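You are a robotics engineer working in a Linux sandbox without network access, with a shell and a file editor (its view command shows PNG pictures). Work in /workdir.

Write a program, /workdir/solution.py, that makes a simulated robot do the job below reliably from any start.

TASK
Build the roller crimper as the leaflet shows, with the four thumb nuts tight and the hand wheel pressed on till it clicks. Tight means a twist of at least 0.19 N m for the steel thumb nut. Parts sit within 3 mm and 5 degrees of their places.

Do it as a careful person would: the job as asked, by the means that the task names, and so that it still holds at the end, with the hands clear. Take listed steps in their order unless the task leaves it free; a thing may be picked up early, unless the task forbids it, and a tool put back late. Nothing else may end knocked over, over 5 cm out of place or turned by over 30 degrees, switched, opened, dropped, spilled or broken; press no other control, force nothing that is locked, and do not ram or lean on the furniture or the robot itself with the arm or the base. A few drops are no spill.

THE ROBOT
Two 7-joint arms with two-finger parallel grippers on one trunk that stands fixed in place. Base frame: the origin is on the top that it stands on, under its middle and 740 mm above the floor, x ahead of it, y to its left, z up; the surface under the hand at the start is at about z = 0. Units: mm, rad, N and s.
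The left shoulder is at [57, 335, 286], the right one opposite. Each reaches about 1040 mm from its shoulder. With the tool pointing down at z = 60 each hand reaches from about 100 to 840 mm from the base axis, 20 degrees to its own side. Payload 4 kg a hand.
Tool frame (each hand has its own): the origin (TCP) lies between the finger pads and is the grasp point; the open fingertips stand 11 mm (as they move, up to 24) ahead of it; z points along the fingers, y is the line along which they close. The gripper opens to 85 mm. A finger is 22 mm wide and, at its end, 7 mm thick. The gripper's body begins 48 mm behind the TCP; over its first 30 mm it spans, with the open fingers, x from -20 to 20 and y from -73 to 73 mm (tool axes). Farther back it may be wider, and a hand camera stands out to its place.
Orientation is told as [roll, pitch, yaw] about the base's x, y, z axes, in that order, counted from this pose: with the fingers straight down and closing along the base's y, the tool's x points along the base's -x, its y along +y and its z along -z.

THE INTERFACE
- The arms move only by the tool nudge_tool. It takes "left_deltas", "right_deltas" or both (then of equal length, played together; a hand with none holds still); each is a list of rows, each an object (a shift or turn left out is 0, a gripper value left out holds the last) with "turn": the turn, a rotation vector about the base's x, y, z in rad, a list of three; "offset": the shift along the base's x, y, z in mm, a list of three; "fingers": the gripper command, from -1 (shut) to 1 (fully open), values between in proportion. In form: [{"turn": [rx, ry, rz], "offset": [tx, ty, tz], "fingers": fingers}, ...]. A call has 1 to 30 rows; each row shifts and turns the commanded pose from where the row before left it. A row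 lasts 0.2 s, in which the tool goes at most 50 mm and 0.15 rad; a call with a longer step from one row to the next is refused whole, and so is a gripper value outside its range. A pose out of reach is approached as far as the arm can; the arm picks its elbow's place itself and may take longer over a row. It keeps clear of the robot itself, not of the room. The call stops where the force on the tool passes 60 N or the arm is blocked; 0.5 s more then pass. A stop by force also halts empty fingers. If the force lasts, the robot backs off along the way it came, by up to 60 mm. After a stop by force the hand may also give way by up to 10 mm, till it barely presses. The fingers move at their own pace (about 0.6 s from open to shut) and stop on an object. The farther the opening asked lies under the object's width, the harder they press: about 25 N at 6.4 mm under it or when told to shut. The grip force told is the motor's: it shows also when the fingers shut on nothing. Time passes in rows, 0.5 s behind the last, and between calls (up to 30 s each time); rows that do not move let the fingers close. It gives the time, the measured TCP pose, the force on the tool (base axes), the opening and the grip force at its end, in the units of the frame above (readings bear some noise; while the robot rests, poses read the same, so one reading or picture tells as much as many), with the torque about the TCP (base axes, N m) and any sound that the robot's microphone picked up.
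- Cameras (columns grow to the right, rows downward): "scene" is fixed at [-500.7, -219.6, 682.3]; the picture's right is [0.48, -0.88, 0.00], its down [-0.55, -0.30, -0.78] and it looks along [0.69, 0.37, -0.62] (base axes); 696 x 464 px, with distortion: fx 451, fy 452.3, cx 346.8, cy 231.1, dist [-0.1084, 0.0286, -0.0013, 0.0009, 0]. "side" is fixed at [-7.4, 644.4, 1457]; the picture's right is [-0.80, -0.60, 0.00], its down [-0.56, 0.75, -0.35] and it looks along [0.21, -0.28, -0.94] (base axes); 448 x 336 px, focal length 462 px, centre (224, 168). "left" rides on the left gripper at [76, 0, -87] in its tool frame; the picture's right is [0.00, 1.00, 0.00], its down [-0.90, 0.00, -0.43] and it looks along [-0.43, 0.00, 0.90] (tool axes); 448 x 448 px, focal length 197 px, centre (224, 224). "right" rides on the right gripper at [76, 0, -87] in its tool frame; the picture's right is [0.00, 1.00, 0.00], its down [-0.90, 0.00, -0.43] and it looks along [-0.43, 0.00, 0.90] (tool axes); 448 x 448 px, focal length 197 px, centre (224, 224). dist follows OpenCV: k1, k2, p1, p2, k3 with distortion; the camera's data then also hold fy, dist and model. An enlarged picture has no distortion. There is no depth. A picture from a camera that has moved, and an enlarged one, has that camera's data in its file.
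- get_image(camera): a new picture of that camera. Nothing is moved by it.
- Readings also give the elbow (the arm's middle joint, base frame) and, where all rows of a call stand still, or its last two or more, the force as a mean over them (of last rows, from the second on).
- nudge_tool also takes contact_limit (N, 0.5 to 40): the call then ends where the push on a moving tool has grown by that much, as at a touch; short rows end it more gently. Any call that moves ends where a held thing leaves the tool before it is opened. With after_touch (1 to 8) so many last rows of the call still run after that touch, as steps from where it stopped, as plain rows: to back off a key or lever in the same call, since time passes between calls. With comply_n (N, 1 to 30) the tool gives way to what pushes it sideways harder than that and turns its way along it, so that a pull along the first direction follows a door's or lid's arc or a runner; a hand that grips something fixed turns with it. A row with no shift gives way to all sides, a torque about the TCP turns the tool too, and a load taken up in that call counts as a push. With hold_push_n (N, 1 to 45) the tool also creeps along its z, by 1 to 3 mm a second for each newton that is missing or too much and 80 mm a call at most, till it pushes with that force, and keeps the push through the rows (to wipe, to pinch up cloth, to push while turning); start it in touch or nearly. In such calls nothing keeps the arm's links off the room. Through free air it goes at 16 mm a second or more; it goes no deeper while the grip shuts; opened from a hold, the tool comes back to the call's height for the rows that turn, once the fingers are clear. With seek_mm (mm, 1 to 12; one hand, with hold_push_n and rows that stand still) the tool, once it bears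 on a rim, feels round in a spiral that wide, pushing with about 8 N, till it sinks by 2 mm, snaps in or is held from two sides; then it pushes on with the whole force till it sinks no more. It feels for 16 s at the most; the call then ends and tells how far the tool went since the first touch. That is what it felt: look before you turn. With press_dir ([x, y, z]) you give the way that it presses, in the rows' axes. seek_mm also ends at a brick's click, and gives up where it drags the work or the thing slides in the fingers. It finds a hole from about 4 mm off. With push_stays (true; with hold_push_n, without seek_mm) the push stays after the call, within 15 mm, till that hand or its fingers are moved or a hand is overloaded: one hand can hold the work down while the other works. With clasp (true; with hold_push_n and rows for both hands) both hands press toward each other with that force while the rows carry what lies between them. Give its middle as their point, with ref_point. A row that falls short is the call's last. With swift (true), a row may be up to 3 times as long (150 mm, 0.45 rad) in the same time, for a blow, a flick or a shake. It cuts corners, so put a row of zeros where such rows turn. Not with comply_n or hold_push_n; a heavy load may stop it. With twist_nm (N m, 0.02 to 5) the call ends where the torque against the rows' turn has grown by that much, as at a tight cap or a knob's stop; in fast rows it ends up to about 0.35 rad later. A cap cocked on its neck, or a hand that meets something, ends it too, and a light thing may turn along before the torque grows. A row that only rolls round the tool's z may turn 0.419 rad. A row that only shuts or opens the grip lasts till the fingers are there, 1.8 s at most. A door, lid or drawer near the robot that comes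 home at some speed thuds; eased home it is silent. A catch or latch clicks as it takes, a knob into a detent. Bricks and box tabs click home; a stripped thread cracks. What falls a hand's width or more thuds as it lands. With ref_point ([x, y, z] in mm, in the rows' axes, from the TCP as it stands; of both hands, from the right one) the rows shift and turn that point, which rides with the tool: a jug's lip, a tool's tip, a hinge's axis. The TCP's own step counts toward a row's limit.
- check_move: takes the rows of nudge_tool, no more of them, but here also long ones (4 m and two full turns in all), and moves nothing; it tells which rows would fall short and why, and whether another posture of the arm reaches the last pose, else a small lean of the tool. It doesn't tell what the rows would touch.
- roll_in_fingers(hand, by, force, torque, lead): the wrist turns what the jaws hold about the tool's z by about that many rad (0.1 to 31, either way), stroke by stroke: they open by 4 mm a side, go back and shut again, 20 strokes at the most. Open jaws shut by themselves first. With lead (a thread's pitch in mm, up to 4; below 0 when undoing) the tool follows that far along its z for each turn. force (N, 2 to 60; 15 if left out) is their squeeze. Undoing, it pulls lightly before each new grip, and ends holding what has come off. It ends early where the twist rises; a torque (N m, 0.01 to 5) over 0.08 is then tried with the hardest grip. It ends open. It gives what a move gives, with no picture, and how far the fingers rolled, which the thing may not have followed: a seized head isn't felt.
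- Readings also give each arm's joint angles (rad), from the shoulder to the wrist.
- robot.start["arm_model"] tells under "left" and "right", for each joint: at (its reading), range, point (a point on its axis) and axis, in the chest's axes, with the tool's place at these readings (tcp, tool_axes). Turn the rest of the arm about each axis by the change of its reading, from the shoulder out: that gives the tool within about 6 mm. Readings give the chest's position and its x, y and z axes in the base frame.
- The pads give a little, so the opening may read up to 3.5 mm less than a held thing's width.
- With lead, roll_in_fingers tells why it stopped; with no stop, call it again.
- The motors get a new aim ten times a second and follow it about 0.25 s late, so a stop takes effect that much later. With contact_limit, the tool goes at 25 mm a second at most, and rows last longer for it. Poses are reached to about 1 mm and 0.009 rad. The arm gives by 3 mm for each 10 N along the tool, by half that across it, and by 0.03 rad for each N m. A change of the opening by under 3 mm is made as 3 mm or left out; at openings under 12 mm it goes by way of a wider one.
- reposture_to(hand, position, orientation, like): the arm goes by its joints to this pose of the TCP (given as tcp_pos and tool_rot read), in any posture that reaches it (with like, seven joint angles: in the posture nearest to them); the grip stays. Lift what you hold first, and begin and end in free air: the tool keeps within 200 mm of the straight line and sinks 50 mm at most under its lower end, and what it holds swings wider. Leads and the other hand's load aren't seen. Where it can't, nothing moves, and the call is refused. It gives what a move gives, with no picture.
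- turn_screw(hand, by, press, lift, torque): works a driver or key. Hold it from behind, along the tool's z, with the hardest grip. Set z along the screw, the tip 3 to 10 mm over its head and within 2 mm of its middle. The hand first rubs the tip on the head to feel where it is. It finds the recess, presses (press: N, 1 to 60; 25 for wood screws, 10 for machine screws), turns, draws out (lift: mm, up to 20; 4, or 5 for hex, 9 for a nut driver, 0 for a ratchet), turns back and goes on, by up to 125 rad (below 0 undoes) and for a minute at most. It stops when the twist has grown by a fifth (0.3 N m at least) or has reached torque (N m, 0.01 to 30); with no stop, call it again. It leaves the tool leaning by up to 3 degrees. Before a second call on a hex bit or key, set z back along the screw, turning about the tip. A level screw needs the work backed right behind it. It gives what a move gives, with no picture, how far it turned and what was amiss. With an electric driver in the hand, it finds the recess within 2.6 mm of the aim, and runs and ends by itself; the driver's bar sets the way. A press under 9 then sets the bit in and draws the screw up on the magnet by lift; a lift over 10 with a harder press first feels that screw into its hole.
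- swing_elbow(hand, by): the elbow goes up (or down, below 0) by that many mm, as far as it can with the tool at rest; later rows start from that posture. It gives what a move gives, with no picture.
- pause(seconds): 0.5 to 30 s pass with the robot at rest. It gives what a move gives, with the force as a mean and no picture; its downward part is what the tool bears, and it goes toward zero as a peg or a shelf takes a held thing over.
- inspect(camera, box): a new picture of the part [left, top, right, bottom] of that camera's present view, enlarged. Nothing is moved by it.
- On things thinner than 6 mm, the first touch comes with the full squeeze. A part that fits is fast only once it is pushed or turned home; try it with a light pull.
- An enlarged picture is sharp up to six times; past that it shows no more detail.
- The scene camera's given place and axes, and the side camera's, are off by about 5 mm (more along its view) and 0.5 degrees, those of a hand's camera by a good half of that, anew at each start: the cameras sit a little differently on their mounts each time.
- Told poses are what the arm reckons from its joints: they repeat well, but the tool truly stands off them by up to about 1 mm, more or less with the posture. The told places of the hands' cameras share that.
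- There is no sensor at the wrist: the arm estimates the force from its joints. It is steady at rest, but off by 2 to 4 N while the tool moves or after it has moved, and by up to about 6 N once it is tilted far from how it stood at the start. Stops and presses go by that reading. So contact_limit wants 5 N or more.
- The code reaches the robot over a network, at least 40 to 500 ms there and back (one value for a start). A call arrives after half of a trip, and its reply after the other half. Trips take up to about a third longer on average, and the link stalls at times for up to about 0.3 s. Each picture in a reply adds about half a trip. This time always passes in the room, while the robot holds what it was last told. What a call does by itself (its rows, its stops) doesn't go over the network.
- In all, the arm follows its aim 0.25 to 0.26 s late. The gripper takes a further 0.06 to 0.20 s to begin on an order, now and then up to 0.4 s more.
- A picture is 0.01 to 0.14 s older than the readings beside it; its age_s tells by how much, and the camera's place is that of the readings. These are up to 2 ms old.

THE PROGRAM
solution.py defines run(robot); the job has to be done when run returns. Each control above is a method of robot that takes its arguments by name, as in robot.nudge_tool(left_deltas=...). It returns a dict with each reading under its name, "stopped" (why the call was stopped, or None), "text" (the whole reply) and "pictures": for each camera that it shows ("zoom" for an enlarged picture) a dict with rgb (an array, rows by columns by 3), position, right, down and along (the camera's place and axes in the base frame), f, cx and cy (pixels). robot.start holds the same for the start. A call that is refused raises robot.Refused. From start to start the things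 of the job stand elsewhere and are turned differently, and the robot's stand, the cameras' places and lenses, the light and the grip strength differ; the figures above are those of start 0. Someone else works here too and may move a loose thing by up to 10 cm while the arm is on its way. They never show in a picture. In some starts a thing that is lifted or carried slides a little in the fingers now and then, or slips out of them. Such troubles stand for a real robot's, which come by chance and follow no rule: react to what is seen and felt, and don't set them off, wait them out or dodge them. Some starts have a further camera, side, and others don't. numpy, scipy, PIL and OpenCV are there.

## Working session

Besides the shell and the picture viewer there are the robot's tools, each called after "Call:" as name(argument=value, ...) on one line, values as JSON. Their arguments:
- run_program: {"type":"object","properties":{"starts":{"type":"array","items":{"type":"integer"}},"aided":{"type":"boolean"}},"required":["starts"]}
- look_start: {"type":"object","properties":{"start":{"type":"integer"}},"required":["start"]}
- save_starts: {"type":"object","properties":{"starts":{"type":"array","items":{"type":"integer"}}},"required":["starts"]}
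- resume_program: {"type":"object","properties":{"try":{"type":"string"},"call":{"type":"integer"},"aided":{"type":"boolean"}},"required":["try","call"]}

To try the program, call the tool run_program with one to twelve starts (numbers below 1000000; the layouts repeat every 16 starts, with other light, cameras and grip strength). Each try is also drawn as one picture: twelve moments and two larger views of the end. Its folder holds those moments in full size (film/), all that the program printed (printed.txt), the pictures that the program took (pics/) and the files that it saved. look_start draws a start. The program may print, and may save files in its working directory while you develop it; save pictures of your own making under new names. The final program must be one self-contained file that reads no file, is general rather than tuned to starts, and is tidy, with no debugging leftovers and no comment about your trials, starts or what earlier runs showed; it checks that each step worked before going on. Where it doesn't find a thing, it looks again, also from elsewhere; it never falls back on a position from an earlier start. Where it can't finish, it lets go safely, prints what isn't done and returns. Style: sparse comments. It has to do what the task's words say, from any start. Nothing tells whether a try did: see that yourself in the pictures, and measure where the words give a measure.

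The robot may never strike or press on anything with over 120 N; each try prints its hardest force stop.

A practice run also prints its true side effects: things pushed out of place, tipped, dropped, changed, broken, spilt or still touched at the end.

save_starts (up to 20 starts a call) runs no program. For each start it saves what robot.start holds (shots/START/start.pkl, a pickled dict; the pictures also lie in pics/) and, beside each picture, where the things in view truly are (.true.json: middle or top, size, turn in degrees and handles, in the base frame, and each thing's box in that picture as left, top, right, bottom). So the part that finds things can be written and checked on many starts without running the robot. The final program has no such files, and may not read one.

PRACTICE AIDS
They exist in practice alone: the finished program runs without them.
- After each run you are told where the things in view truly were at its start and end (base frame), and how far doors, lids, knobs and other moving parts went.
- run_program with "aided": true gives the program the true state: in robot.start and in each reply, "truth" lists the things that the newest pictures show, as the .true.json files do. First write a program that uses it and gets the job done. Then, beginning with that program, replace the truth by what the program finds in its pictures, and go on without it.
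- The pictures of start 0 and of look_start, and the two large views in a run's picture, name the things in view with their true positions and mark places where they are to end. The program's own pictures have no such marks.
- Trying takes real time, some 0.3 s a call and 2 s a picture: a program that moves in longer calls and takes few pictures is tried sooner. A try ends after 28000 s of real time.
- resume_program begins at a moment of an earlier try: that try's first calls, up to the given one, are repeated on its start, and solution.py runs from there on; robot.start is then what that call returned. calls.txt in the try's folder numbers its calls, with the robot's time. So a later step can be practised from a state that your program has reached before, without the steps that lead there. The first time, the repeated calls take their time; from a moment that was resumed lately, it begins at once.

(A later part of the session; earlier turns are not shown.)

```bash
cd /workdir && cat src/30_vision.py
```

```text
# ---------------------------------------------------------------- pictures and outlines

def tints(rgb):
    """Redness, blueness and brightness, all as logarithms; colours that glare has bleached are restored."""
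    r, g, b = np.moveaxis(np.log(rgb + 8), -1, 0)
    glare = ramp(rgb[..., 1], 195, 255) ** 2
    return np.stack([(1 + 2.2 * glare) * (r - g), (1 + 2.2 * glare) * (b - g), g + .4 * glare], -1)


def table_tint(view):
    """The tint of the table, which is the reddest large surface in front of the robot."""
    uv = grid(*[np.arange(1, n, 3) for n in view.size])
    points, t = view.on_level(uv, 0), tints(view.sample(view.rgb, uv))
    ahead = (norm(points, axis=1) < 750) & (points[:, 0] > 0) & (view.sample(view.clear, uv) > .5)
    t = t[ahead] if ahead.sum() > 200 else t
    tint = np.percentile(t, 80, 0)
    for _ in range(3):
        tint = np.median(t[np.abs(t[:, 0] - tint[0]) < .07], 0)
    return tint


class View:
    """A picture with its camera; blind lists the solids that are known to stand in the way."""

    def __init__(self, picture, table, mount=np.eye(4), blind=()):
        self.rgb = np.asarray(picture['rgb'], np.float32)
        axes = np.column_stack([picture['right'], picture['down'], picture['along']])
        self.told = pose(picture['position'], Rotation.from_matrix(axes).as_matrix())
        self.pose = self.told @ mount
        self.f = picture['f']
        self.centre = np.array([picture['cx'], picture['cy']]) - .5
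        self.bulge = picture.get('dist', (0, 0))[:2]
        self.size = np.array(self.rgb.shape[1::-1])
        self.blind = []
        self.hide(blind)
        self.table = table_tint(self) if table is None else table

    def hide(self, solids):
        rays = self.rays(grid((0, self.size[0]), (0, self.size[1])))
        middle = unit(rays.sum(0))
        for solid in solids:
            way = solid[0][:3, 3] - self.eye
            spread = np.arccos((rays @ middle).min()) + np.arcsin(min(norm(solid[1]) / norm(way), 1))
            if norm(way) < norm(solid[1]) or np.arccos(unit(way) @ middle) < spread + .05:
                self.blind.append(solid)
        self.__dict__.pop('clear', None)

    @property
    def eye(self):
        return self.pose[:3, 3]

    def project(self, points, camera=None):
        T = self.pose if camera is None else camera
        d = (points - T[:3, 3]) @ T[:3, :3]
        xy = d[..., :2] / np.maximum(d[..., 2:], 1e-2)
        if self.bulge[0]:
            r = np.minimum((xy ** 2).sum(-1, keepdims=True), 2)
            xy = xy * (1 + self.bulge[0] * r + self.bulge[1] * r * r)
        return self.centre + self.f * xy

    def rays(self, uv):
        xy = bent = (uv - self.centre) / self.f
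        for _ in range(3):
            r = (xy ** 2).sum(1, keepdims=True)
            xy = bent / (1 + self.bulge[0] * r + self.bulge[1] * r * r)
        return unit(np.c_[xy, np.ones(len(xy))]) @ self.pose[:3, :3].T

    def on_level(self, uv, z):
        d = self.rays(uv)
        return self.eye + d * (z - self.eye[2]) / np.minimum(d[:, 2:], -1e-3)

    def scale(self, point):
        """Pixels to the millimetre at this point."""
        return self.f / max((point - self.eye) @ self.pose[:3, 2], 1)

    def sees(self, points, grow=.5):
        uv = self.project(points)
        return ((uv > 2) & (uv < self.size - 3)).all(-1) & ~hidden(self.blind, self.eye, points, grow)

    def sample(self, image, uv):
        flat = np.clip(uv, -9, 9999).astype(np.float32).reshape(-1, 2)
        rows = np.pad(flat, ((0, -len(flat) % 256), (0, 0))).reshape(-1, 256, 2)
        out = cv2.remap(image, rows, None, cv2.INTER_LINEAR, borderMode=cv2.BORDER_REPLICATE)
        return out.reshape(-1, *image.shape[2:])[:len(flat)].reshape(*uv.shape[:-1], *image.shape[2:])

    @cached_property
    def colours(self):
        """For each colour, how much each pixel has of it, from 0 to 1."""
        tint = tints(cv2.GaussianBlur(self.rgb, (0, 0), .8)) - self.table.astype(np.float32)
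        a, b, light = np.moveaxis(tint, -1, 0)
        table = ramp(np.abs(a), .1, .06) * ramp(np.abs(b), .15, .1)
        weight, lit = (cv2.blur(cv2.blur(m, (91, 91)), (61, 61)) for m in (table, table * light))
        light = light - lit / (weight + .02)
        green = ramp(-a - b, .15, .25) * ramp(-a, .2, .28) * ramp(b, -.22, -.12)
        grey = ramp(-a, .06, .13) * ramp(a, -.4, -.32) * ramp(np.abs(b - .14), .28, .18) * (1 - green)
        warm = ramp(a, -.35, -.27) * ramp(a, .3, .2)
        dark = ramp(-light, .7, 1) * ramp(np.abs(a + .1), .25, .17) * (1 - green)
        return {'table': table, 'green': green, 'red': ramp(a, .18, .36), 'blue': ramp(-a, .25, .4) * ramp(b, .25, .4),
                'yellow': ramp(-b, .14, .32) * warm, 'gold': ramp(-b, .1, .3) * warm,
                'wood': ramp(-b, .05, .13) * ramp(-b, .75, .55) * warm,
                'mark': ramp(-b, .1, .25) * ramp(light, .1, .3),
                'steel': grey, 'white': grey * ramp(light, -.35, .15),
                'black': np.maximum(grey * ramp(light, .35, .1), dark)}

    @cached_property
    def clear(self):
        return self.free_of(self.blind)

    def free_of(self, solids):
        """One for each pixel that shows none of these solids."""
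        mask = np.zeros(self.size[::-1], np.uint8)
        for solid in solids:
            points = hull_points(solid, 3)
            depth = (points - self.eye) @ self.pose[:3, 2] - 5
            cuts = [a + (b - a) * da / (da - db) for a, da in zip(points, depth) if da > 0
                    for b, db in zip(points[depth < 0], depth[depth < 0])]
            if (depth > 0).any():
                uv = self.project(np.vstack([points[depth > 0], *cuts]))
                cv2.fillConvexPoly(mask, cv2.convexHull(uv.astype(np.int32)), 1)
        mask[[0, -1]] = mask[:, [0, -1]] = 1
        return 1 - mask.astype(np.float32)

    def shows(self, name, points, unseen=0.):
        """The colour's share at points on the table."""
        return self.sample(unseen + (self.colours[name] - unseen) * self.clear, self.project(points))


class Outline:
    """Points along edges. tone is the colour step expected from their left to their right, if any."""

    def __init__(self):
        self.pieces = []

    def add(self, points, tangents, tone=(0, 0, 0), weight=1., keep=True):
        n = len(points)
        rows = np.c_[points, np.broadcast_to(tangents, (n, 3)), np.tile(tone, (n, 1)), np.full(n, weight)]
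        self.pieces.append(rows[np.broadcast_to(keep, n)])

    def line(self, a, b, step, trim=1.5, **options):
        a, b = np.array(a, float), np.array(b, float)
        length = norm(b - a)
        k = np.linspace(trim, length - trim, max(int(length / step), 2))[:, None]
        self.add(a + k * unit(b - a), unit(b - a), **options)

    def ring(self, centre, axis, radius, count, facing=None, **options):
        """A circle, anticlockwise about axis; with facing, only the side that is turned toward that eye."""
        u = unit(np.cross(axis, EY))
        angles = np.arange(count)[:, None] * 2 * np.pi / count
        out = np.cos(angles) * u + np.sin(angles) * np.cross(axis, u)
        points = centre + radius * out
        keep = True if facing is None else (unit(facing - points) * out).sum(1) > .15
        self.add(points, np.cross(axis, out), keep=keep, **options)

    def flanks(self, a, b, radius, eye, *spread, **options):
        """The two lines that bound a cylinder as seen from eye."""
        a, b = np.array(a, float), np.array(b, float)
        axis = unit(b - a)
        toward = eye - a - axis * (axis @ (eye - a))
        if norm(toward) > 1.5 * radius:
            k = radius / norm(toward)
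            for s in (-1, 1):
                out = radius * (k * unit(toward) + s * np.sqrt(1 - k * k) * np.cross(axis, unit(toward)))
                self.line(a + out, b + out, *spread, **options)

    @property
    def weight(self):
        return sum(rows[:, 9].sum() for rows in self.pieces)

    def placed(self, T, view):
        """Points, tangents, tones and weights of what the view can see with the model at T."""
        rows = np.vstack(self.pieces)
        rows = rows[view.sees(carry(T, rows[:, :3]))]
        return rows[:, :3], rows[:, 3:6], rows[:, 6:9], rows[:, 9]


BRIGHTER, GROOVE = (.58, .58, .58), 5.4


def plate_outline(eye):
    out = Outline()
    corners = np.array([(-144.6, -74.7), (144.6, -74.7), (144.6, 74.7), (-144.6, 74.7)])
    for a, b in zip(corners, np.roll(corners, -1, 0)):
        a, b = np.r_[a, PLATE_TOP], np.r_[b, PLATE_TOP]
        if (eye - a) @ np.cross(unit(b - a), EZ) < 5:
            out.line(a, b, 5, 3, tone=(.7, -.7, 0))
    for x in (-30, 0, 30):
        corners = np.array([(x - 9.25, -70.1, PLATE_TOP), (x + 9.25, -70.1, PLATE_TOP), (x, -47.5, PLATE_TOP)])
        for a, b in zip(corners, np.roll(corners, -1, 0)):
            out.line(a, b, 3, 3, tone=(-.85, -.5, 0), weight=1.01)
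    for x, y in PINS:
        out.ring(np.array([x, y, PIN_TOP]), EZ, 3.05, 10, tone=(-.9, -.2, -.4), weight=.5)
    return out


def part_outline(kind, eye):
    out, half = Outline(), kind.half
    if kind.form == 'bar':
        for along, (j, k) in enumerate([(1, 2), (0, 2), (0, 1)]):
            for sj, sk in itertools.product((-1, 1), repeat=2):
                a = -half.copy()
                a[j], a[k] = sj * half[j], sk * half[k]
                b = a + 2 * half * np.eye(3)[along]
                sight = unit(eye - (a + b) / 2)
                low, high = sorted([sj * sight[j], sk * sight[k]])
                if high > 0 and not 0 < low < .1:
                    pieces = [(a, a + 29 * EX), (b - 29 * EX, b)] if along == 0 and sk in kind.grooves else [(a, b)]
                    for piece in pieces:
                        out.line(*piece, max(kind.size[along] / 30, 2), weight=1. if low <= 0 else .7)
        if kind is CRADLE:
            for y in (-8.5, 8.5):
                out.line((-half[0], y, half[2]), (half[0], y, half[2]), 5)
        for s, side in itertools.product(kind.grooves, (-1, 1)):
            if s * eye[2] > half[2] + .2 * norm(eye):
                out.line((GROOVE * side, -9, s * half[2]), (GROOVE * side, 9, s * half[2]), 2)
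            if side * eye[1] > half[1] + .2 * norm(eye):
                a = np.linspace(.3, np.pi - .3, 10)[:, None]
                out.add((0, side * half[1], s * half[2]) + GROOVE * (np.cos(a) * EX - s * np.sin(a) * EZ),
                        np.sin(a) * EX + s * np.cos(a) * EZ, weight=1.5)
    elif kind.form == 'ring':
        for i, (a, b, radius) in enumerate(kind.sections()):
            ends = np.array([a, kind.sections()[0][0] if i else b])[:, None] * EZ
            if not i or eye[2] < .1 * norm(eye):
                out.flanks(*ends, radius, eye, 2, .7, weight=.6)
                for end, side in zip(ends, (-1, 1)):
                    face = side * (eye - end)[2] > .1 * norm(eye)
                    out.ring(end, EZ, radius, 40 - 16 * i, None if face else eye, weight=1. if face else .4)
    elif kind is WHEEL:
        x, radius = half[:2]
        out.flanks(-10 * EX, 10 * EX, radius, eye, 1.5)
        for side in (-1, 1):
            if side * eye[0] > x + .1 * norm(eye):
                out.ring(side * x * EX, EX, radius - 2.1, 50)
                out.ring((x + .75 if side > 0 else -x) * EX, EX, 11.75 if side > 0 else 6.1, 24, weight=1.5)
            else:
                out.ring(side * 10 * EX, EX, radius, 60, eye)
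    else:
        for a, b, radius in kind.sections():
            out.flanks(a * EX, b * EX, radius, eye, max((b - a) / 40, 2))
            for x, s in ((a, -1), (b, 1)):
                if radius > 5 or abs(x) in (136, STUB_END):
                    out.ring(x * EX, EX, radius, int(2 * radius) + 12, None if s * (eye[0] - x) > 10 else eye)
    side = 1 if eye[2] > 0 else -1
    if abs(eye[2]) > half[2] + .2 * norm(eye):
        for x in kind.holes:
            out.ring(np.array([x, 0, side * kind.half[2]]), side * EZ, kind.bore, 20, tone=BRIGHTER, weight=1.5)
    return out


def normals(view, points, tangents, camera=None):
    uv = view.project(points, camera)
    t = unit(view.project(points + .05 * tangents, camera) - uv)
    return uv, np.stack([-t[..., 1], t[..., 0]], -1)


def steps_across(view, uv, n, tones, reach):
    """Where the picture has an edge near each point: offset along n in pixels, and its strength."""
    s = np.arange(-np.ceil(reach) - 3, np.ceil(reach) + 3.1, .5)
    across = uv[:, None] + s[:, None] * n[:, None]
    along = (n[:, ::-1] * [1, -1])[:, None]
    strip = sum(view.sample(view.rgb, across + k * along) for k in (-1.3, 0, 1.3)) / 3
    step, s = strip[:, 4:] - strip[:, :-4], s[2:-2]
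    strength = np.where(tones.any(1)[:, None], np.einsum('nsc,nc->ns', step, tones), norm(step, axis=2))
    best = (strength * (1 - .6 * (s / (reach + 2)) ** 2))[:, 4:-4].argmax(1) + 4
    near = np.take_along_axis(strength, best[:, None] + np.arange(-4, 5), 1)
    share = np.maximum(near - .5 * near[:, 4:5], 0) + 1e-9
    peaked = near[:, 4] >= .9 * near.max(1)
    return s[best] + share @ np.arange(-2, 2.1, .5) / share.sum(1), near[:, 4] * peaked


def edge_equations(view, outline, place, x, reach, free=None):
    """Normal equations that draw an outline onto the picture's edges; place(x) is (model, camera)."""
    T, camera = place(x)
    points, tangents, tones, weights = outline(carry(inv(T), camera[:3, 3])).placed(T, view)
    if len(points) < 8:
        return np.zeros((len(x), len(x))), np.zeros(len(x)), np.zeros(0), weights[:0]
    uv, n = normals(view, carry(T, points), tangents @ T[:3, :3].T, camera)
    offset, strength = steps_across(view, uv, n, tones, reach)
    J = np.zeros((len(uv), len(x)))
    for j in range(len(x)) if free is None else free:
        T, camera = place(x + 1e-4 * np.eye(len(x))[j])
        J[:, j] = ((view.project(carry(T, points), camera) - uv) * n).sum(1) / 1e-4
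    trust = ramp(strength, 3, 14)
    w = weights * trust / (1 + (offset / (.3 * reach + .15)) ** 2) ** 1.5 / .6 ** 2
    return J.T @ (w[:, None] * J), J.T @ (w * offset), ramp(strength, 4, 8) * (np.abs(offset) < 1.5), weights


Fit = namedtuple('Fit', 'pose share weight')


def fit(views, outline, T, spread, reach, axes=np.eye(4), rounds=10):
    """Refines a pose, held back by spread along and about these axes; share tells how many edges were met."""
    frame = pose(T[:3, 3], axes[:3, :3])
    own, x, stiffness = inv(frame) @ T, np.zeros(6), np.diag(1 / np.array(spread, float) ** 2)
    for k in (1, 1, .7, .5, .3, .2, .1, .1, 0, 0)[-rounds:]:
        A, b, met, weights = stiffness.copy(), -stiffness @ x, [], []
        for view in views:
            pixels = max(k * reach * view.scale(T[:3, 3]), 1.5)
            a, c, m, w = edge_equations(view, outline, lambda y: (frame @ twist(y) @ own, view.pose), x, pixels)
            A, b, met, weights = A + a, b + c, np.r_[met, m], np.r_[weights, w]
        x += np.linalg.solve(A, b)
    return Fit(frame @ twist(x) @ own, met @ weights / max(weights.sum(), 25), weights.sum())


def sweep(views, kind, poses, offsets, step):
    """Tries the part's outline at each pose plus each offset; gives the poses that agree best with the views."""
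    grains, found = [], []
    for view in views:
        smooth = cv2.GaussianBlur(view.rgb, (0, 0), 1.2)
        gx, gy = (cv2.Sobel(smooth, -1, *order) / 8 for order in ((1, 0), (0, 1)))
        grain = np.dstack([(gx * gx - gy * gy).sum(2), 2 * (gx * gy).sum(2)]) / \
            ((gx * gx + gy * gy).sum(2, keepdims=True) + 8)
        grains.append(cv2.GaussianBlur(grain, (0, 0), .45 * step * view.scale(poses[0][:3, 3])))
    for T in poses:
        scores = np.zeros(len(offsets))
        for view, grain in zip(views, grains):
            points, tangents, _, weights = kind.outline(carry(inv(T), view.eye)).placed(T, view)
            if len(points) >= 8:
                some = slice(None, None, len(points) // 70 + 1)
                uv, n = normals(view, carry(T, points[some]), tangents[some] @ T[:3, :3].T)
                expected = np.c_[n[:, 0] ** 2 - n[:, 1] ** 2, 2 * n[:, 0] * n[:, 1]] * weights[some, None]
                moves = (view.project(T[:3, 3] + offsets) - view.project(T[:3, 3]))[:, None]
                scores += view.sample(grain, uv + moves).reshape(len(offsets), -1) @ expected.ravel() \
                    / max(weights[some].sum(), 25)
        found.append((scores.max(), shift(*offsets[scores.argmax()]) @ T))
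    return [T for _, T in sorted(found, key=lambda item: -item[0])]
```

```bash
cd /workdir && cat src/40_find.py src/50_arm.py
```

```text
# ---------------------------------------------------------------- finding things

def find_plate(views):
    """The plate's rough pose from any pictures, or None."""
    cell, xs, ys = 4, np.arange(-200, 900, 4), np.arange(-700, 700, 4)
    points = np.c_[grid(xs, ys), np.full(len(xs) * len(ys), PLATE_TOP)]
    green = sum(v.shows('green', points) for v in views)
    brown = sum(v.shows('table', points) for v in views)
    evidence = ((green - brown) / np.maximum(green + brown, 1)).reshape(len(xs), -1).astype(np.float32)
    offsets = grid(*[np.arange(-190, 191, cell)] * 2)
    best = (0, None)
    for yaw in np.radians(np.arange(0, 180, 2)):
        beyond = (np.abs(offsets @ turn(yaw * EZ)[:2, :2]) - [145, 75]).max(1)
        kernel = (beyond < 0) / (beyond < 0).sum() - ((beyond > 0) & (beyond < 24)) / 3000
        score = cv2.matchTemplate(evidence, kernel.reshape(96, 96).astype(np.float32), cv2.TM_CCORR)
        i, j = np.unravel_index(score.argmax(), score.shape)
        if score[i, j] > best[0]:
            best = score[i, j], shift(xs[i] + 190, ys[j] + 190) @ turn(yaw * EZ)
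    if best[0] < .6:
        return None
    marks = grid(np.arange(-46, 47, 2), np.arange(-74, -40, 2), [PLATE_TOP])
    options = [best[1], best[1] @ turn(np.pi * EZ)]
    yellow = [sum(v.shows('mark', carry(T, marks)).mean() for v in views) for T in options]
    return options[np.argmax(yellow)] if max(yellow) > max(.05, 2 * min(yellow)) else None


def calibrate(views, plate):
    """Fits the plate and the camera's place on its mount to several views of one hand."""
    x = np.zeros(9 + 6 * len(views))
    spread = np.r_[15, 15, .08, [3] * 3, [.007] * 3, np.tile([.35] * 3 + [.001] * 3, len(views))]
    stiffness = np.diag(1 / spread ** 2)
    for reach in (6, 6, 4, 3, 2, 1, .6, 0, 0):
        A, b, shares = stiffness.copy(), -stiffness @ x, []
        for i, view in enumerate(views):
            own = slice(9 + 6 * i, 15 + 6 * i)
            a, c, met, weights = edge_equations(
                view, plate_outline,
                lambda y: (plate @ shift(y[0], y[1]) @ turn(y[2] * EZ), view.told @ twist(y[3:9] + y[own])),
                x, max(reach * view.scale(plate[:3, 3]), 1.5), [*range(9), *range(own.start, own.stop)])
            A, b = A + a, b + c
            shares.append(met @ weights / max(weights.sum(), 60))
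        x += np.linalg.solve(A, b)
    return plate @ shift(x[0], x[1]) @ turn(x[2] * EZ), twist(x[3:9]), np.median(shares)


def find_leaflet(views, plate):
    """Pose of the middle of the leaflet's lower edge, or None."""
    w = LEAFLET_SIZE[0] / 2
    up = np.array([0, np.cos(LEAFLET_SLOPE), np.sin(LEAFLET_SLOPE)])
    along, rise = np.linspace(6 - w, w - 6, 21), np.linspace(8, 100, 8)
    paper = np.array([x * EX + 7 * up for x in along] + [s * (w - 6) * EX + r * up for s in (-1, 1) for r in rise])
    around = np.array([(x, -7, 0) for x in along] + [s * (w + 7) * EX + r * up for s in (-1, 1) for r in rise])

    def scores(options):
        total, seen = 0, 1e-3
        for view in views:
            inner, outer = (np.vstack([carry(T, p) for T in options]) for p in (paper, around))
            both = view.sees(inner) & view.sees(outer)
            step = view.sample(view.colours['white'], view.project(inner)) - \
                view.sample(view.colours['white'], view.project(outer))
            total = total + (step * both).reshape(len(options), -1).sum(1)
            seen = seen + both.reshape(len(options), -1).sum(1)
        return total / np.maximum(seen, 30)

    best = plate @ shift(y=190)
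    for x, y, yaw in ((np.arange(-100, 101, 12), np.arange(-80, 81, 7), np.arange(-.12, .13, .04)),
                      (np.arange(-15, 16, 3), np.arange(-8, 9, 2), np.arange(-.03, .04, .01))):
        options = [best @ shift(a, b) @ turn(c * EZ) for a, b, c in grid(x, y, yaw)]
        found = scores(options)
        best = options[found.argmax()]
    return best if found.max() > .3 else None


def leaflet_solids(T):
    w, h = LEAFLET_SIZE
    return moved(T @ turn(LEAFLET_SLOPE * EX), [box((0, h / 2, -100), (w / 2 + 3, h / 2 + 3, 104))])


def find_table(views, plate):
    """The table's least and greatest x and y in the plate's frame."""
    steps = np.arange(-1000, 1001, 10)
    points = carry(plate, grid(steps, steps, [0]))
    brown = sum(view.shows('table', points) > .5 for view in views).reshape(len(steps), -1) > 0
    seen = sum(view.sample(view.clear, view.project(points)) for view in views).reshape(len(steps), -1) > 0
    edges = []
    for on, known, across in ((brown, seen, np.abs(steps) < 300), (brown.T, seen.T, np.abs(steps) < 550)):
        off = steps[(on[:, across].sum(1) < .25 * known[:, across].sum(1)) & (known[:, across].mean(1) > .2)]
        edges.append([max(off[off < -300], default=-700), min(off[off > 300], default=700)])
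    return np.array(edges, float).T


def matches(view, kind, near, reach, least=.4):
    """Places within reach of near where the part's silhouette fits its colour, as (score, pose)."""
    cell = np.interp(max(kind.size), [16, 70, 220], [1, 1.6, 2.5])
    lean = norm((view.eye - near)[:2]) / (view.eye[2] - near[2])
    n = int((norm(kind.half[:2]) + kind.half[2] * min(lean, 2) * 1.3 + 8) / cell)
    m = n + int(reach / cell)
    points = near + cell * grid(np.arange(-m, m + 1), np.arange(-m, m + 1), [0])
    evidence = view.shows(kind.colour, points, .35).reshape(2 * m + 1, -1)
    yaws = [0] if kind.form == 'ring' else np.arange(0, np.pi, np.pi / (60 if kind.size[0] > 100 else 30))
    corners, scores = hull_points(kind.solids()[0]), []
    blur = int(2 * max(4, 2.5 / view.scale(near)) / cell) | 1
    for yaw in yaws:
        rays = carry(pose(near) @ turn(yaw * EZ), corners) - view.eye
        flat = (view.eye + rays * (near[2] - view.eye[2]) / rays[:, 2:] - near)[:, 1::-1] / cell + n
        inside = np.zeros((2 * n + 1, 2 * n + 1), np.uint8)
        cv2.fillConvexPoly(inside, cv2.convexHull(np.round(16 * flat).astype(np.int32)), 1, shift=4)
        band = cv2.dilate(inside, np.ones((blur + 2, blur + 2), np.uint8)) - cv2.dilate(inside, None)
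        inside = cv2.erode(inside, None)
        kernel = inside / max(inside.sum(), 1) - band / max(band.sum(), 1)
        scores.append(cv2.matchTemplate(evidence, kernel.astype(np.float32), cv2.TM_CCORR))
    best, which = np.max(scores, 0), np.argmax(scores, 0)
    peaks = (best > least) & (best == cv2.dilate(best, np.ones((int(24 / cell) | 1,) * 2, np.uint8)))
    return sorted(((float(best[i, j]), pose(near + cell * np.array([i + n - m, j + n - m, 0])) @
                    turn(yaws[which[i, j]] * EZ)) for i, j in np.argwhere(peaks)), key=lambda found: -found[0])


def sightings(view, kind, allowed):
    """Every place where the view seems to show this kind of part; allowed tells which points may hold one."""
    mask = (view.colours[kind.colour] * view.clear > .5).astype(np.uint8)
    uv = np.argwhere(mask)[:, ::-1]
    points = view.on_level(uv, kind.rest)
    wrong = ~allowed(points)
    mask[uv[wrong, 1], uv[wrong, 0]] = 0
    count, labels = cv2.connectedComponents(cv2.morphologyEx(mask, cv2.MORPH_CLOSE, np.ones((3, 3), np.uint8)))
    found = []
    for label in range(1, count):
        blob = points[(labels[uv[:, 1], uv[:, 0]] == label) & ~wrong]
        if len(blob) < 12:
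            continue
        extent, middle = np.ptp(blob, axis=0).max(), (blob.min(0) + blob.max(0)) / 2
        area = len(blob) / view.scale(middle) ** 2 / (kind.size[0] * kind.size[1])
        if area > .25 and .4 * max(kind.size) < extent < 2 * max(kind.size) + 90:
            found += matches(view, kind, middle, 10 + abs(extent - kind.size[0]) / 2)
    return found


def pointing(view, kind, T):
    """Above zero if the drive roller's stub, or the wheel's red face, is at the +x end of this pose."""
    if kind is WHEEL:
        side = np.sign(carry(inv(T), view.eye)[0])
        face = carry(T, grid([side * kind.half[0]], np.arange(-9, 10, 2), np.arange(-9, 10, 2)))
        return side * (view.shows('red', face).mean() - .15)
    ends = [carry(T, s * grid(np.arange(139, 153), np.arange(-3, 4), [0])) for s in (1, -1)]
    bare = [view.shows('table', end, .5).mean() + view.shows('green', end).mean() for end in ends]
    return bare[1] - bare[0]


def either_way_up(view, found, spread):
    """This fit of a nut, or that of the nut turned over if it accounts for clearly more of the view's edges."""
    T = shift(*3.6 * found.pose[:2, 2]) @ found.pose @ turn(np.pi * EX)
    other = fit([view], NUT.outline, sweep([view], NUT, [T], grid(*[np.arange(-3, 4)] * 2, [0]), 1)[0], spread, 1.5)
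    return other if (other.share - .5) * other.weight > (found.share - .5) * found.weight + 5 else found


class Carving:
    """For the space round a point: how far the views agree that a part's colour is there (1) or nothing is (-1)."""

    def __init__(self, views, evidence, kind, point, ground):
        self.cell = np.interp(kind.size[0], (16, 70, 220), (1, 2, 3))
        across = np.arange(-1, 1, self.cell / (20 + kind.size[0])) * (20 + kind.size[0])
        axes = point[0] + across, point[1] + across, np.arange(-2 * self.cell, 165, self.cell)
        self.points = grid(*axes)
        values = np.mean([view.sample(cv2.GaussianBlur(image, (0, 0), .5 * self.cell * view.scale(point)),
                                      view.project(self.points)) for view, image in zip(views, evidence)], 0)
        likely = np.flatnonzero(values > -.5)
        values[likely[distance(ground, self.points[likely]) < -1]] = -1
        self.values = values.reshape([len(axis) for axis in axes])
        frame, half, radius = kind.solids()[0]
        body = grid(*[np.linspace(1 - h, h - 1, 9 if h > 30 else 4) for h in half])
        if radius:
            body[:, :2] *= (np.abs(body[:, :2]).max(1) / norm(body[:, :2], axis=1))[:, None]
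        self.body = carry(frame, body)

    def fill(self, poses):
        """How well the part's body agrees with the carving at each pose."""
        points = self.body @ np.swapaxes(poses[..., :3, :3], -1, -2) + poses[..., None, :3, 3]
        cells = np.moveaxis(np.round((points - self.points[0]) / self.cell).astype(int), -1, 0)
        return self.values.flat[np.ravel_multi_index(cells, self.values.shape, 'clip')].mean(-1)

    def search(self):
        """Poses with a good fill, the best first, climbed to from random ones."""
        dice, length = np.random.default_rng(0), norm(self.body, axis=1).max()
        weights = np.exp(10. * self.values.ravel())
        poses = np.tile(np.eye(4), (9000, 1, 1))
        poses[:, :3, 3] = self.points[dice.choice(len(weights), len(poses), p=weights / weights.sum())]
        angles = dice.uniform(-np.pi, np.pi, (len(poses), 3))
        angles[:, 1] *= dice.choice((0, .1, .5), len(poses))
        poses[:, :3, :3] = Rotation.from_euler('xyz', angles).as_matrix()
        poses = poses[np.argsort(-self.fill(poses))[:120]]
        for step in np.geomspace(.2 * length, .2 * self.cell, 30):
            spins = dice.normal(0, [.25, .7 * step / length, .7 * step / length], (20, len(poses), 3))
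            trials = np.tile(poses, (len(spins) + 1, 1, 1, 1))
            trials[1:, :, :3, :3] @= Rotation.from_rotvec(spins.reshape(-1, 3)).as_matrix().reshape(*spins.shape, 3)
            trials[1:, :, :3, 3] += dice.normal(0, step, spins.shape) * dice.random(spins.shape) ** 2
            poses = trials[self.fill(trials).argmax(0), np.arange(len(poses))]
        kept = []
        for T in poses[np.argsort(-self.fill(poses))]:
            if all(gap(T, S)[0] > 4 + .15 * length or (length > 35 and abs(T[:3, 0] @ S[:3, 0]) < .98) for S in kept):
                kept.append(T)
        return kept


def attitudes(kind, T):
    """The poses that a carving may not tell from T."""
    if kind.form == 'bar':
        return [T @ turn(roll * EX) for roll in CLOCK]
    if kind.form == 'roller':
        return [T, T @ turn(np.pi * EZ)]
    return [pose(T[:3, 3]) @ turn(yaw * EZ) @ turn(pitch * EY) @ turn(np.pi / 2 * np.cross(kind.axis, EZ))
            for pitch in np.linspace(0, np.pi, 13)
            for yaw in np.linspace(0, 2 * np.pi, int(24 * np.sin(pitch)) + 1, endpoint=False)]


def shafts(views, kind, T):
    """How much steel the views show where a roller at this pose has its two shafts."""
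    ends = [carry(T, side * grid(np.arange(115, 134, 3), (-2, 2), (-2, 2))) for side in (1, -1)]
    return np.mean([np.sort([view.shows('steel', end, .3).mean() for view in views])[-2:] for end in ends])


def locate(views, evidence, kind, point, ground, source, former=None):
    """The part of this kind that the views show near a point; ground is what it may lie on.

    A part that looks the same either way up is taken to have tipped away from the point source.
    In doubt, one that had a former pose is taken to be there still.
    """
    def judged(T, askew):
        spread = [3, 3, 3, .2, .2, .2] if askew else [3, 3, .15, 1e-4, 1e-4, .1]
        T = fit(views, kind.outline, T, spread, 1.2 if kind.form == 'roller' else 2.5).pose
        fits = [fit([view], kind.outline, T, [.5] * 3 + [.003] * 3, .5, rounds=2) for view in views]
        enough = .7 * sum(kind.outline(carry(inv(T), view.eye)).weight for view in views)
        share = .3 + sum((f.share - .3) * f.weight for f in fits) / max(sum(f.weight for f in fits), enough)
        colour = (carving.fill(T) + shafts(views, kind, T)) / 2 if kind.form == 'roller' else carving.fill(T)
        loose = ramp(spacing(ground, beads(moved(T, kind.solids()))), 5, 25)
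        part = Part(kind, kind.tidy(T), (1 - trust) * share + trust * colour - .15 * loose - .05 * askew, askew)
        part.info = share, carving.fill(T), colour  #dbg
        return part

    def merit(part):
        away = unit((part.pose[:3, 3] - source) * [1, 1, 0])
        return part.score + .02 * part.pose[2, 2] + .01 * part.pose[:3, 2] @ away

    trust = .5 if kind.form == 'roller' else .15 if kind is NUT else .25
    carving, found = Carving(views, evidence, kind, point, ground), []
    step = np.interp(kind.size[0], (16, 70), (1.2, 1.8))
    across = step * np.arange(-3, 4)
    along = np.arange(-24, 25, 8) if kind.size[0] > 100 else [0]
    levels = (0, PLATE_TOP, kind.rest - kind.half[2]) if kind.cradled else (0, PLATE_TOP)
    for rough in carving.search()[:4]:
        if kind.form == 'roller':
            rough = max((rough @ shift(x) for x in along), key=lambda T: shafts(views, kind, T) + carving.fill(T))
        poses = attitudes(kind, rough)
        flats = [flat for T in poses for flat in (kind.laid(T, level) for level in levels)
                 if gap(flat, T)[0] < 12 and gap(flat, T)[1] < (.35 if kind.form == 'bar' else .13)]
        found += [judged(T, True) for T in sweep(views, kind, poses, grid(across, across, across - step), step)[:6]]
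        if flats:
            found += [judged(T, False) for T in sweep(views, kind, flats, grid(across, across, [0]), step)[:10]]
    best = max(found, key=merit)
    best = max([best] + [judged(kind.laid(best.pose, level), False) for level in levels], key=merit)
    best = max((judged(best.pose @ turn(np.pi * v), best.askew) for v in (0 * EX, EX, EY, EZ)), key=merit)
    still = former and judged(former.pose, former.askew)
    return still if still and still.score > best.score - .08 else best


# ---------------------------------------------------------------- one arm

class Arm:
    """pose is where the tool is, aim is where it was last told to be."""

    def __init__(self, robot, side):
        self.robot, self.side = robot, side
        self.mount = np.eye(4)
        self.part, self.grasp, self.span = None, None, 0
        self.read(robot.start)
        self.aim = self.pose

    def read(self, reply):
        def value(name):
            return np.array(reply[f'{self.side}_{name}'], float)
        self.pose = pose(value('tcp_pos'), Rotation.from_euler('xyz', value('tool_rot')).as_matrix()) @ DOWN
        self.q, self.elbow = value('joint angles') * JOINT_SIGNS[self.side], value('elbow')
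        self.width, self.force = float(value('grip_width')), value('wrist_force')
        self.reply = reply

    @property
    def held(self):
        """The pose of the held part."""
        return self.pose @ self.grasp

    def use(self, control, **arguments):
        self.read(getattr(self.robot, control)(hand=self.side, **arguments))
        self.aim = self.pose

    def reposture(self, T):
        """Goes to a pose in the plain elbow-up posture that the planning assumes."""
        self.use('reposture_to', position=T[:3, 3].tolist(),
                 orientation=Rotation.from_matrix((T @ DOWN)[:3, :3]).as_euler('xyz').tolist(),
                 like=(joints(self.side, T) * JOINT_SIGNS[self.side]).tolist())

    def rows(self, poses):
        return [{'offset': (B[:3, 3] - A[:3, 3]).tolist(), 'turn': rotvec(B @ inv(A)).tolist()}
                for A, B in zip([self.aim, *poses], poses)]

    def play(self, poses, width=None, **options):
        """Runs through these poses; False if the arm was stopped or fell short."""
        for i in range(0, len(poses), 30):
            rows = self.rows(poses[i:i + 30])
            if width is not None:
                rows[0]['fingers'] = float(np.clip(width / 42.5 - 1, -1, 1))
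            self.read(self.robot.nudge_tool(**{f'{self.side}_deltas': rows}, **options))
            self.aim = poses[i + len(rows) - 1]
            if self.reply['stopped']:
                self.aim = self.pose
                tell(self, 'STOP')  #dbg
            if self.part and (self.width < self.span - 5 or 'left the tool' in (self.reply['stopped'] or '')):
                part, self.part = self.part, None
                raise Astray(f'the {part.kind.name} slipped out of the fingers', self.held[:3, 3])
            apart, angle = gap(self.aim, self.pose)
            if apart > 3 or angle > .03 or 'hold_push_n' in options:
                self.aim = self.pose
            if self.reply['stopped'] or apart > 8:
                return False
        return True

    def line(self, goal, step=30., rest=0, **options):
        apart, angle = gap(self.aim, goal)
        n = int(max(apart / step, angle / min(.12, step / 100))) + 1
        return self.play([blend(self.aim, goal, (i + 1) / n) for i in range(n)] + [goal] * rest, **options)

    def nudge(self, offset):
        """Shifts the aim; gives how far the tool itself went that way."""
        start = self.pose
        self.line(shift(*offset) @ self.aim, 2)
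        return (self.pose - start)[:3, 3] @ unit(offset)

    def push(self, force, direction, rows=6, **options):
        self.play([self.aim] * rows, hold_push_n=force, press_dir=list(map(float, direction)), **options)

    def grip(self, width):
        self.play([self.aim], width)

    def let_go(self, spare):
        part, self.part = self.part, None
        self.grip(self.span + spare)
        return part

    def load(self):
        return moved(self.grasp, self.part.kind.solids()) if self.part else []

    def solids(self):
        return moved(self.pose, gripper(self.width) + self.load()) + links(self.side, self.elbow, self.pose)

    def picture(self, points=None):
        """A picture of the hand's camera, enlarged to just hold these points."""
        if points is None:
            return self.robot.get_image(camera=self.side)['pictures'][self.side]
        local = carry(inv(self.pose @ LENS @ self.mount), points)
        uv = np.clip(PIXELS / 2 + FOCAL * local[:, :2] / np.maximum(local[:, 2:], 1), 0, PIXELS)
        half = np.clip(np.ptp(uv, axis=0).max() / 2, 38, PIXELS / 2)
        middle = np.clip((uv.min(0) + uv.max(0)) / 2, half, PIXELS - half)
        frame = [int(round(c)) for c in np.r_[middle - half, middle + half]]
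        return self.robot.inspect(camera=self.side, box=frame)['pictures']['zoom']


def perch(side, azimuth, radius=310, height=340, roll=0.):
    out = turn(azimuth * EZ) @ shift(radius, 0, height)
    return shift(*SHOULDERS[side][:2]) @ out @ turn((np.pi + roll) * EZ) @ DOWN


def facing(side, point, roll=0.):
    """The tool upright at a point, its camera turned by roll from the side away from the arm's base."""
    x, y = (point - SHOULDERS[side])[:2]
    return perch(side, np.arctan2(y, x), np.hypot(x, y), point[2], roll)


def clearance(side, postures, shape, obstacles):
    """The least gap between the obstacles and the arm in these postures; shape holds the hand's beads."""
    spheres, k = [], np.linspace(0, 1, 8)[:, None]
    for q in postures:
        elbow, T = chain(side, q)
        wrist = T[:3, 3] - WRIST * T[:3, 2]
        arm = np.r_[elbow + .6 * k * (SHOULDERS[side] - elbow), elbow + k * (wrist - elbow)]
        spheres += [np.c_[carry(T, shape[:, :3]), shape[:, 3]], np.c_[arm, np.r_[75 - 20 * k, 75 - 27 * k]]]
    return spacing(obstacles, np.vstack(spheres))


def route(side, start, goal, shape, obstacles, seed, margin=22):
    """Tool poses, a row apart, of a free way between two poses; None if there is none."""
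    ends = [joints(side, start), joints(side, goal)]
    if ends[0] is None or not in_reach(ends[1]):
        return None
    room = [min(clearance(side, [q], shape, obstacles) - 3, margin) for q in ends]
    poses = [shift(z=rise) @ T @ shift(z=-back) for T in (start, goal)
             for rise, back in ((50, 0), (110, 0), (190, 0), (280, 0), (0, 80), (60, 80), (0, 160))]
    dice, low, high = np.random.default_rng(seed), np.minimum(*ends), np.maximum(*ends)
    for radius in np.r_[dice.uniform(150, 600, 70), dice.uniform(130, 230, 30)]:
        q = dice.uniform(low, high)
        poses.append(perch(side, q[0] + dice.normal(0, .3), radius, dice.uniform(180, 450), dice.normal(0, .3) - q[6]))
    vias = [q for q in (joints(side, T) for T in poses) if in_reach(q)]
    nodes = np.array(ends + [q for q in vias if clearance(side, [q], shape, obstacles) >= margin])
    lengths = norm((nodes[:, None] - nodes) * [450, 450, 0, 350, 300, 300, 150], axis=2) + 40
    free = set()

    def between(i, j, step):
        return np.linspace(nodes[i], nodes[j], int(lengths[i, j] / step) + 2)[1:]

    for _ in range(1500):
        before = dijkstra(lengths, indices=0, return_predecessors=True)[1]
        if before[1] < 0:
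            break
        path = [1]
        while path[0]:
            path.insert(0, before[path[0]])
        for i, j in zip(path, path[1:]):
            need, postures = min([margin] + [room[k] for k in (i, j) if k < 2]), between(i, j, 25)
            middle_first = sorted(range(len(postures)), key=lambda k: (k + 1) % 6 * 99 + abs(k - len(postures) / 2))
            if (i, j) in free or all(clearance(side, [postures[k]], shape, obstacles) >= need for k in middle_first):
                free.add((i, j))
            else:
                lengths[i, j] = lengths[j, i] = 0
                break
        else:
            rows = [start]
            for i, j in zip(path, path[1:]):
                fine = [chain(side, q)[1] for q in between(i, j, 6)]
                for T, after in zip(fine, fine[1:]):
                    apart, angle = gap(rows[-1], after)
                    if apart > 42 or angle > .135:
                        rows.append(T)
                rows += [fine[-1]] * 2
            return rows[1:]
    return None
```

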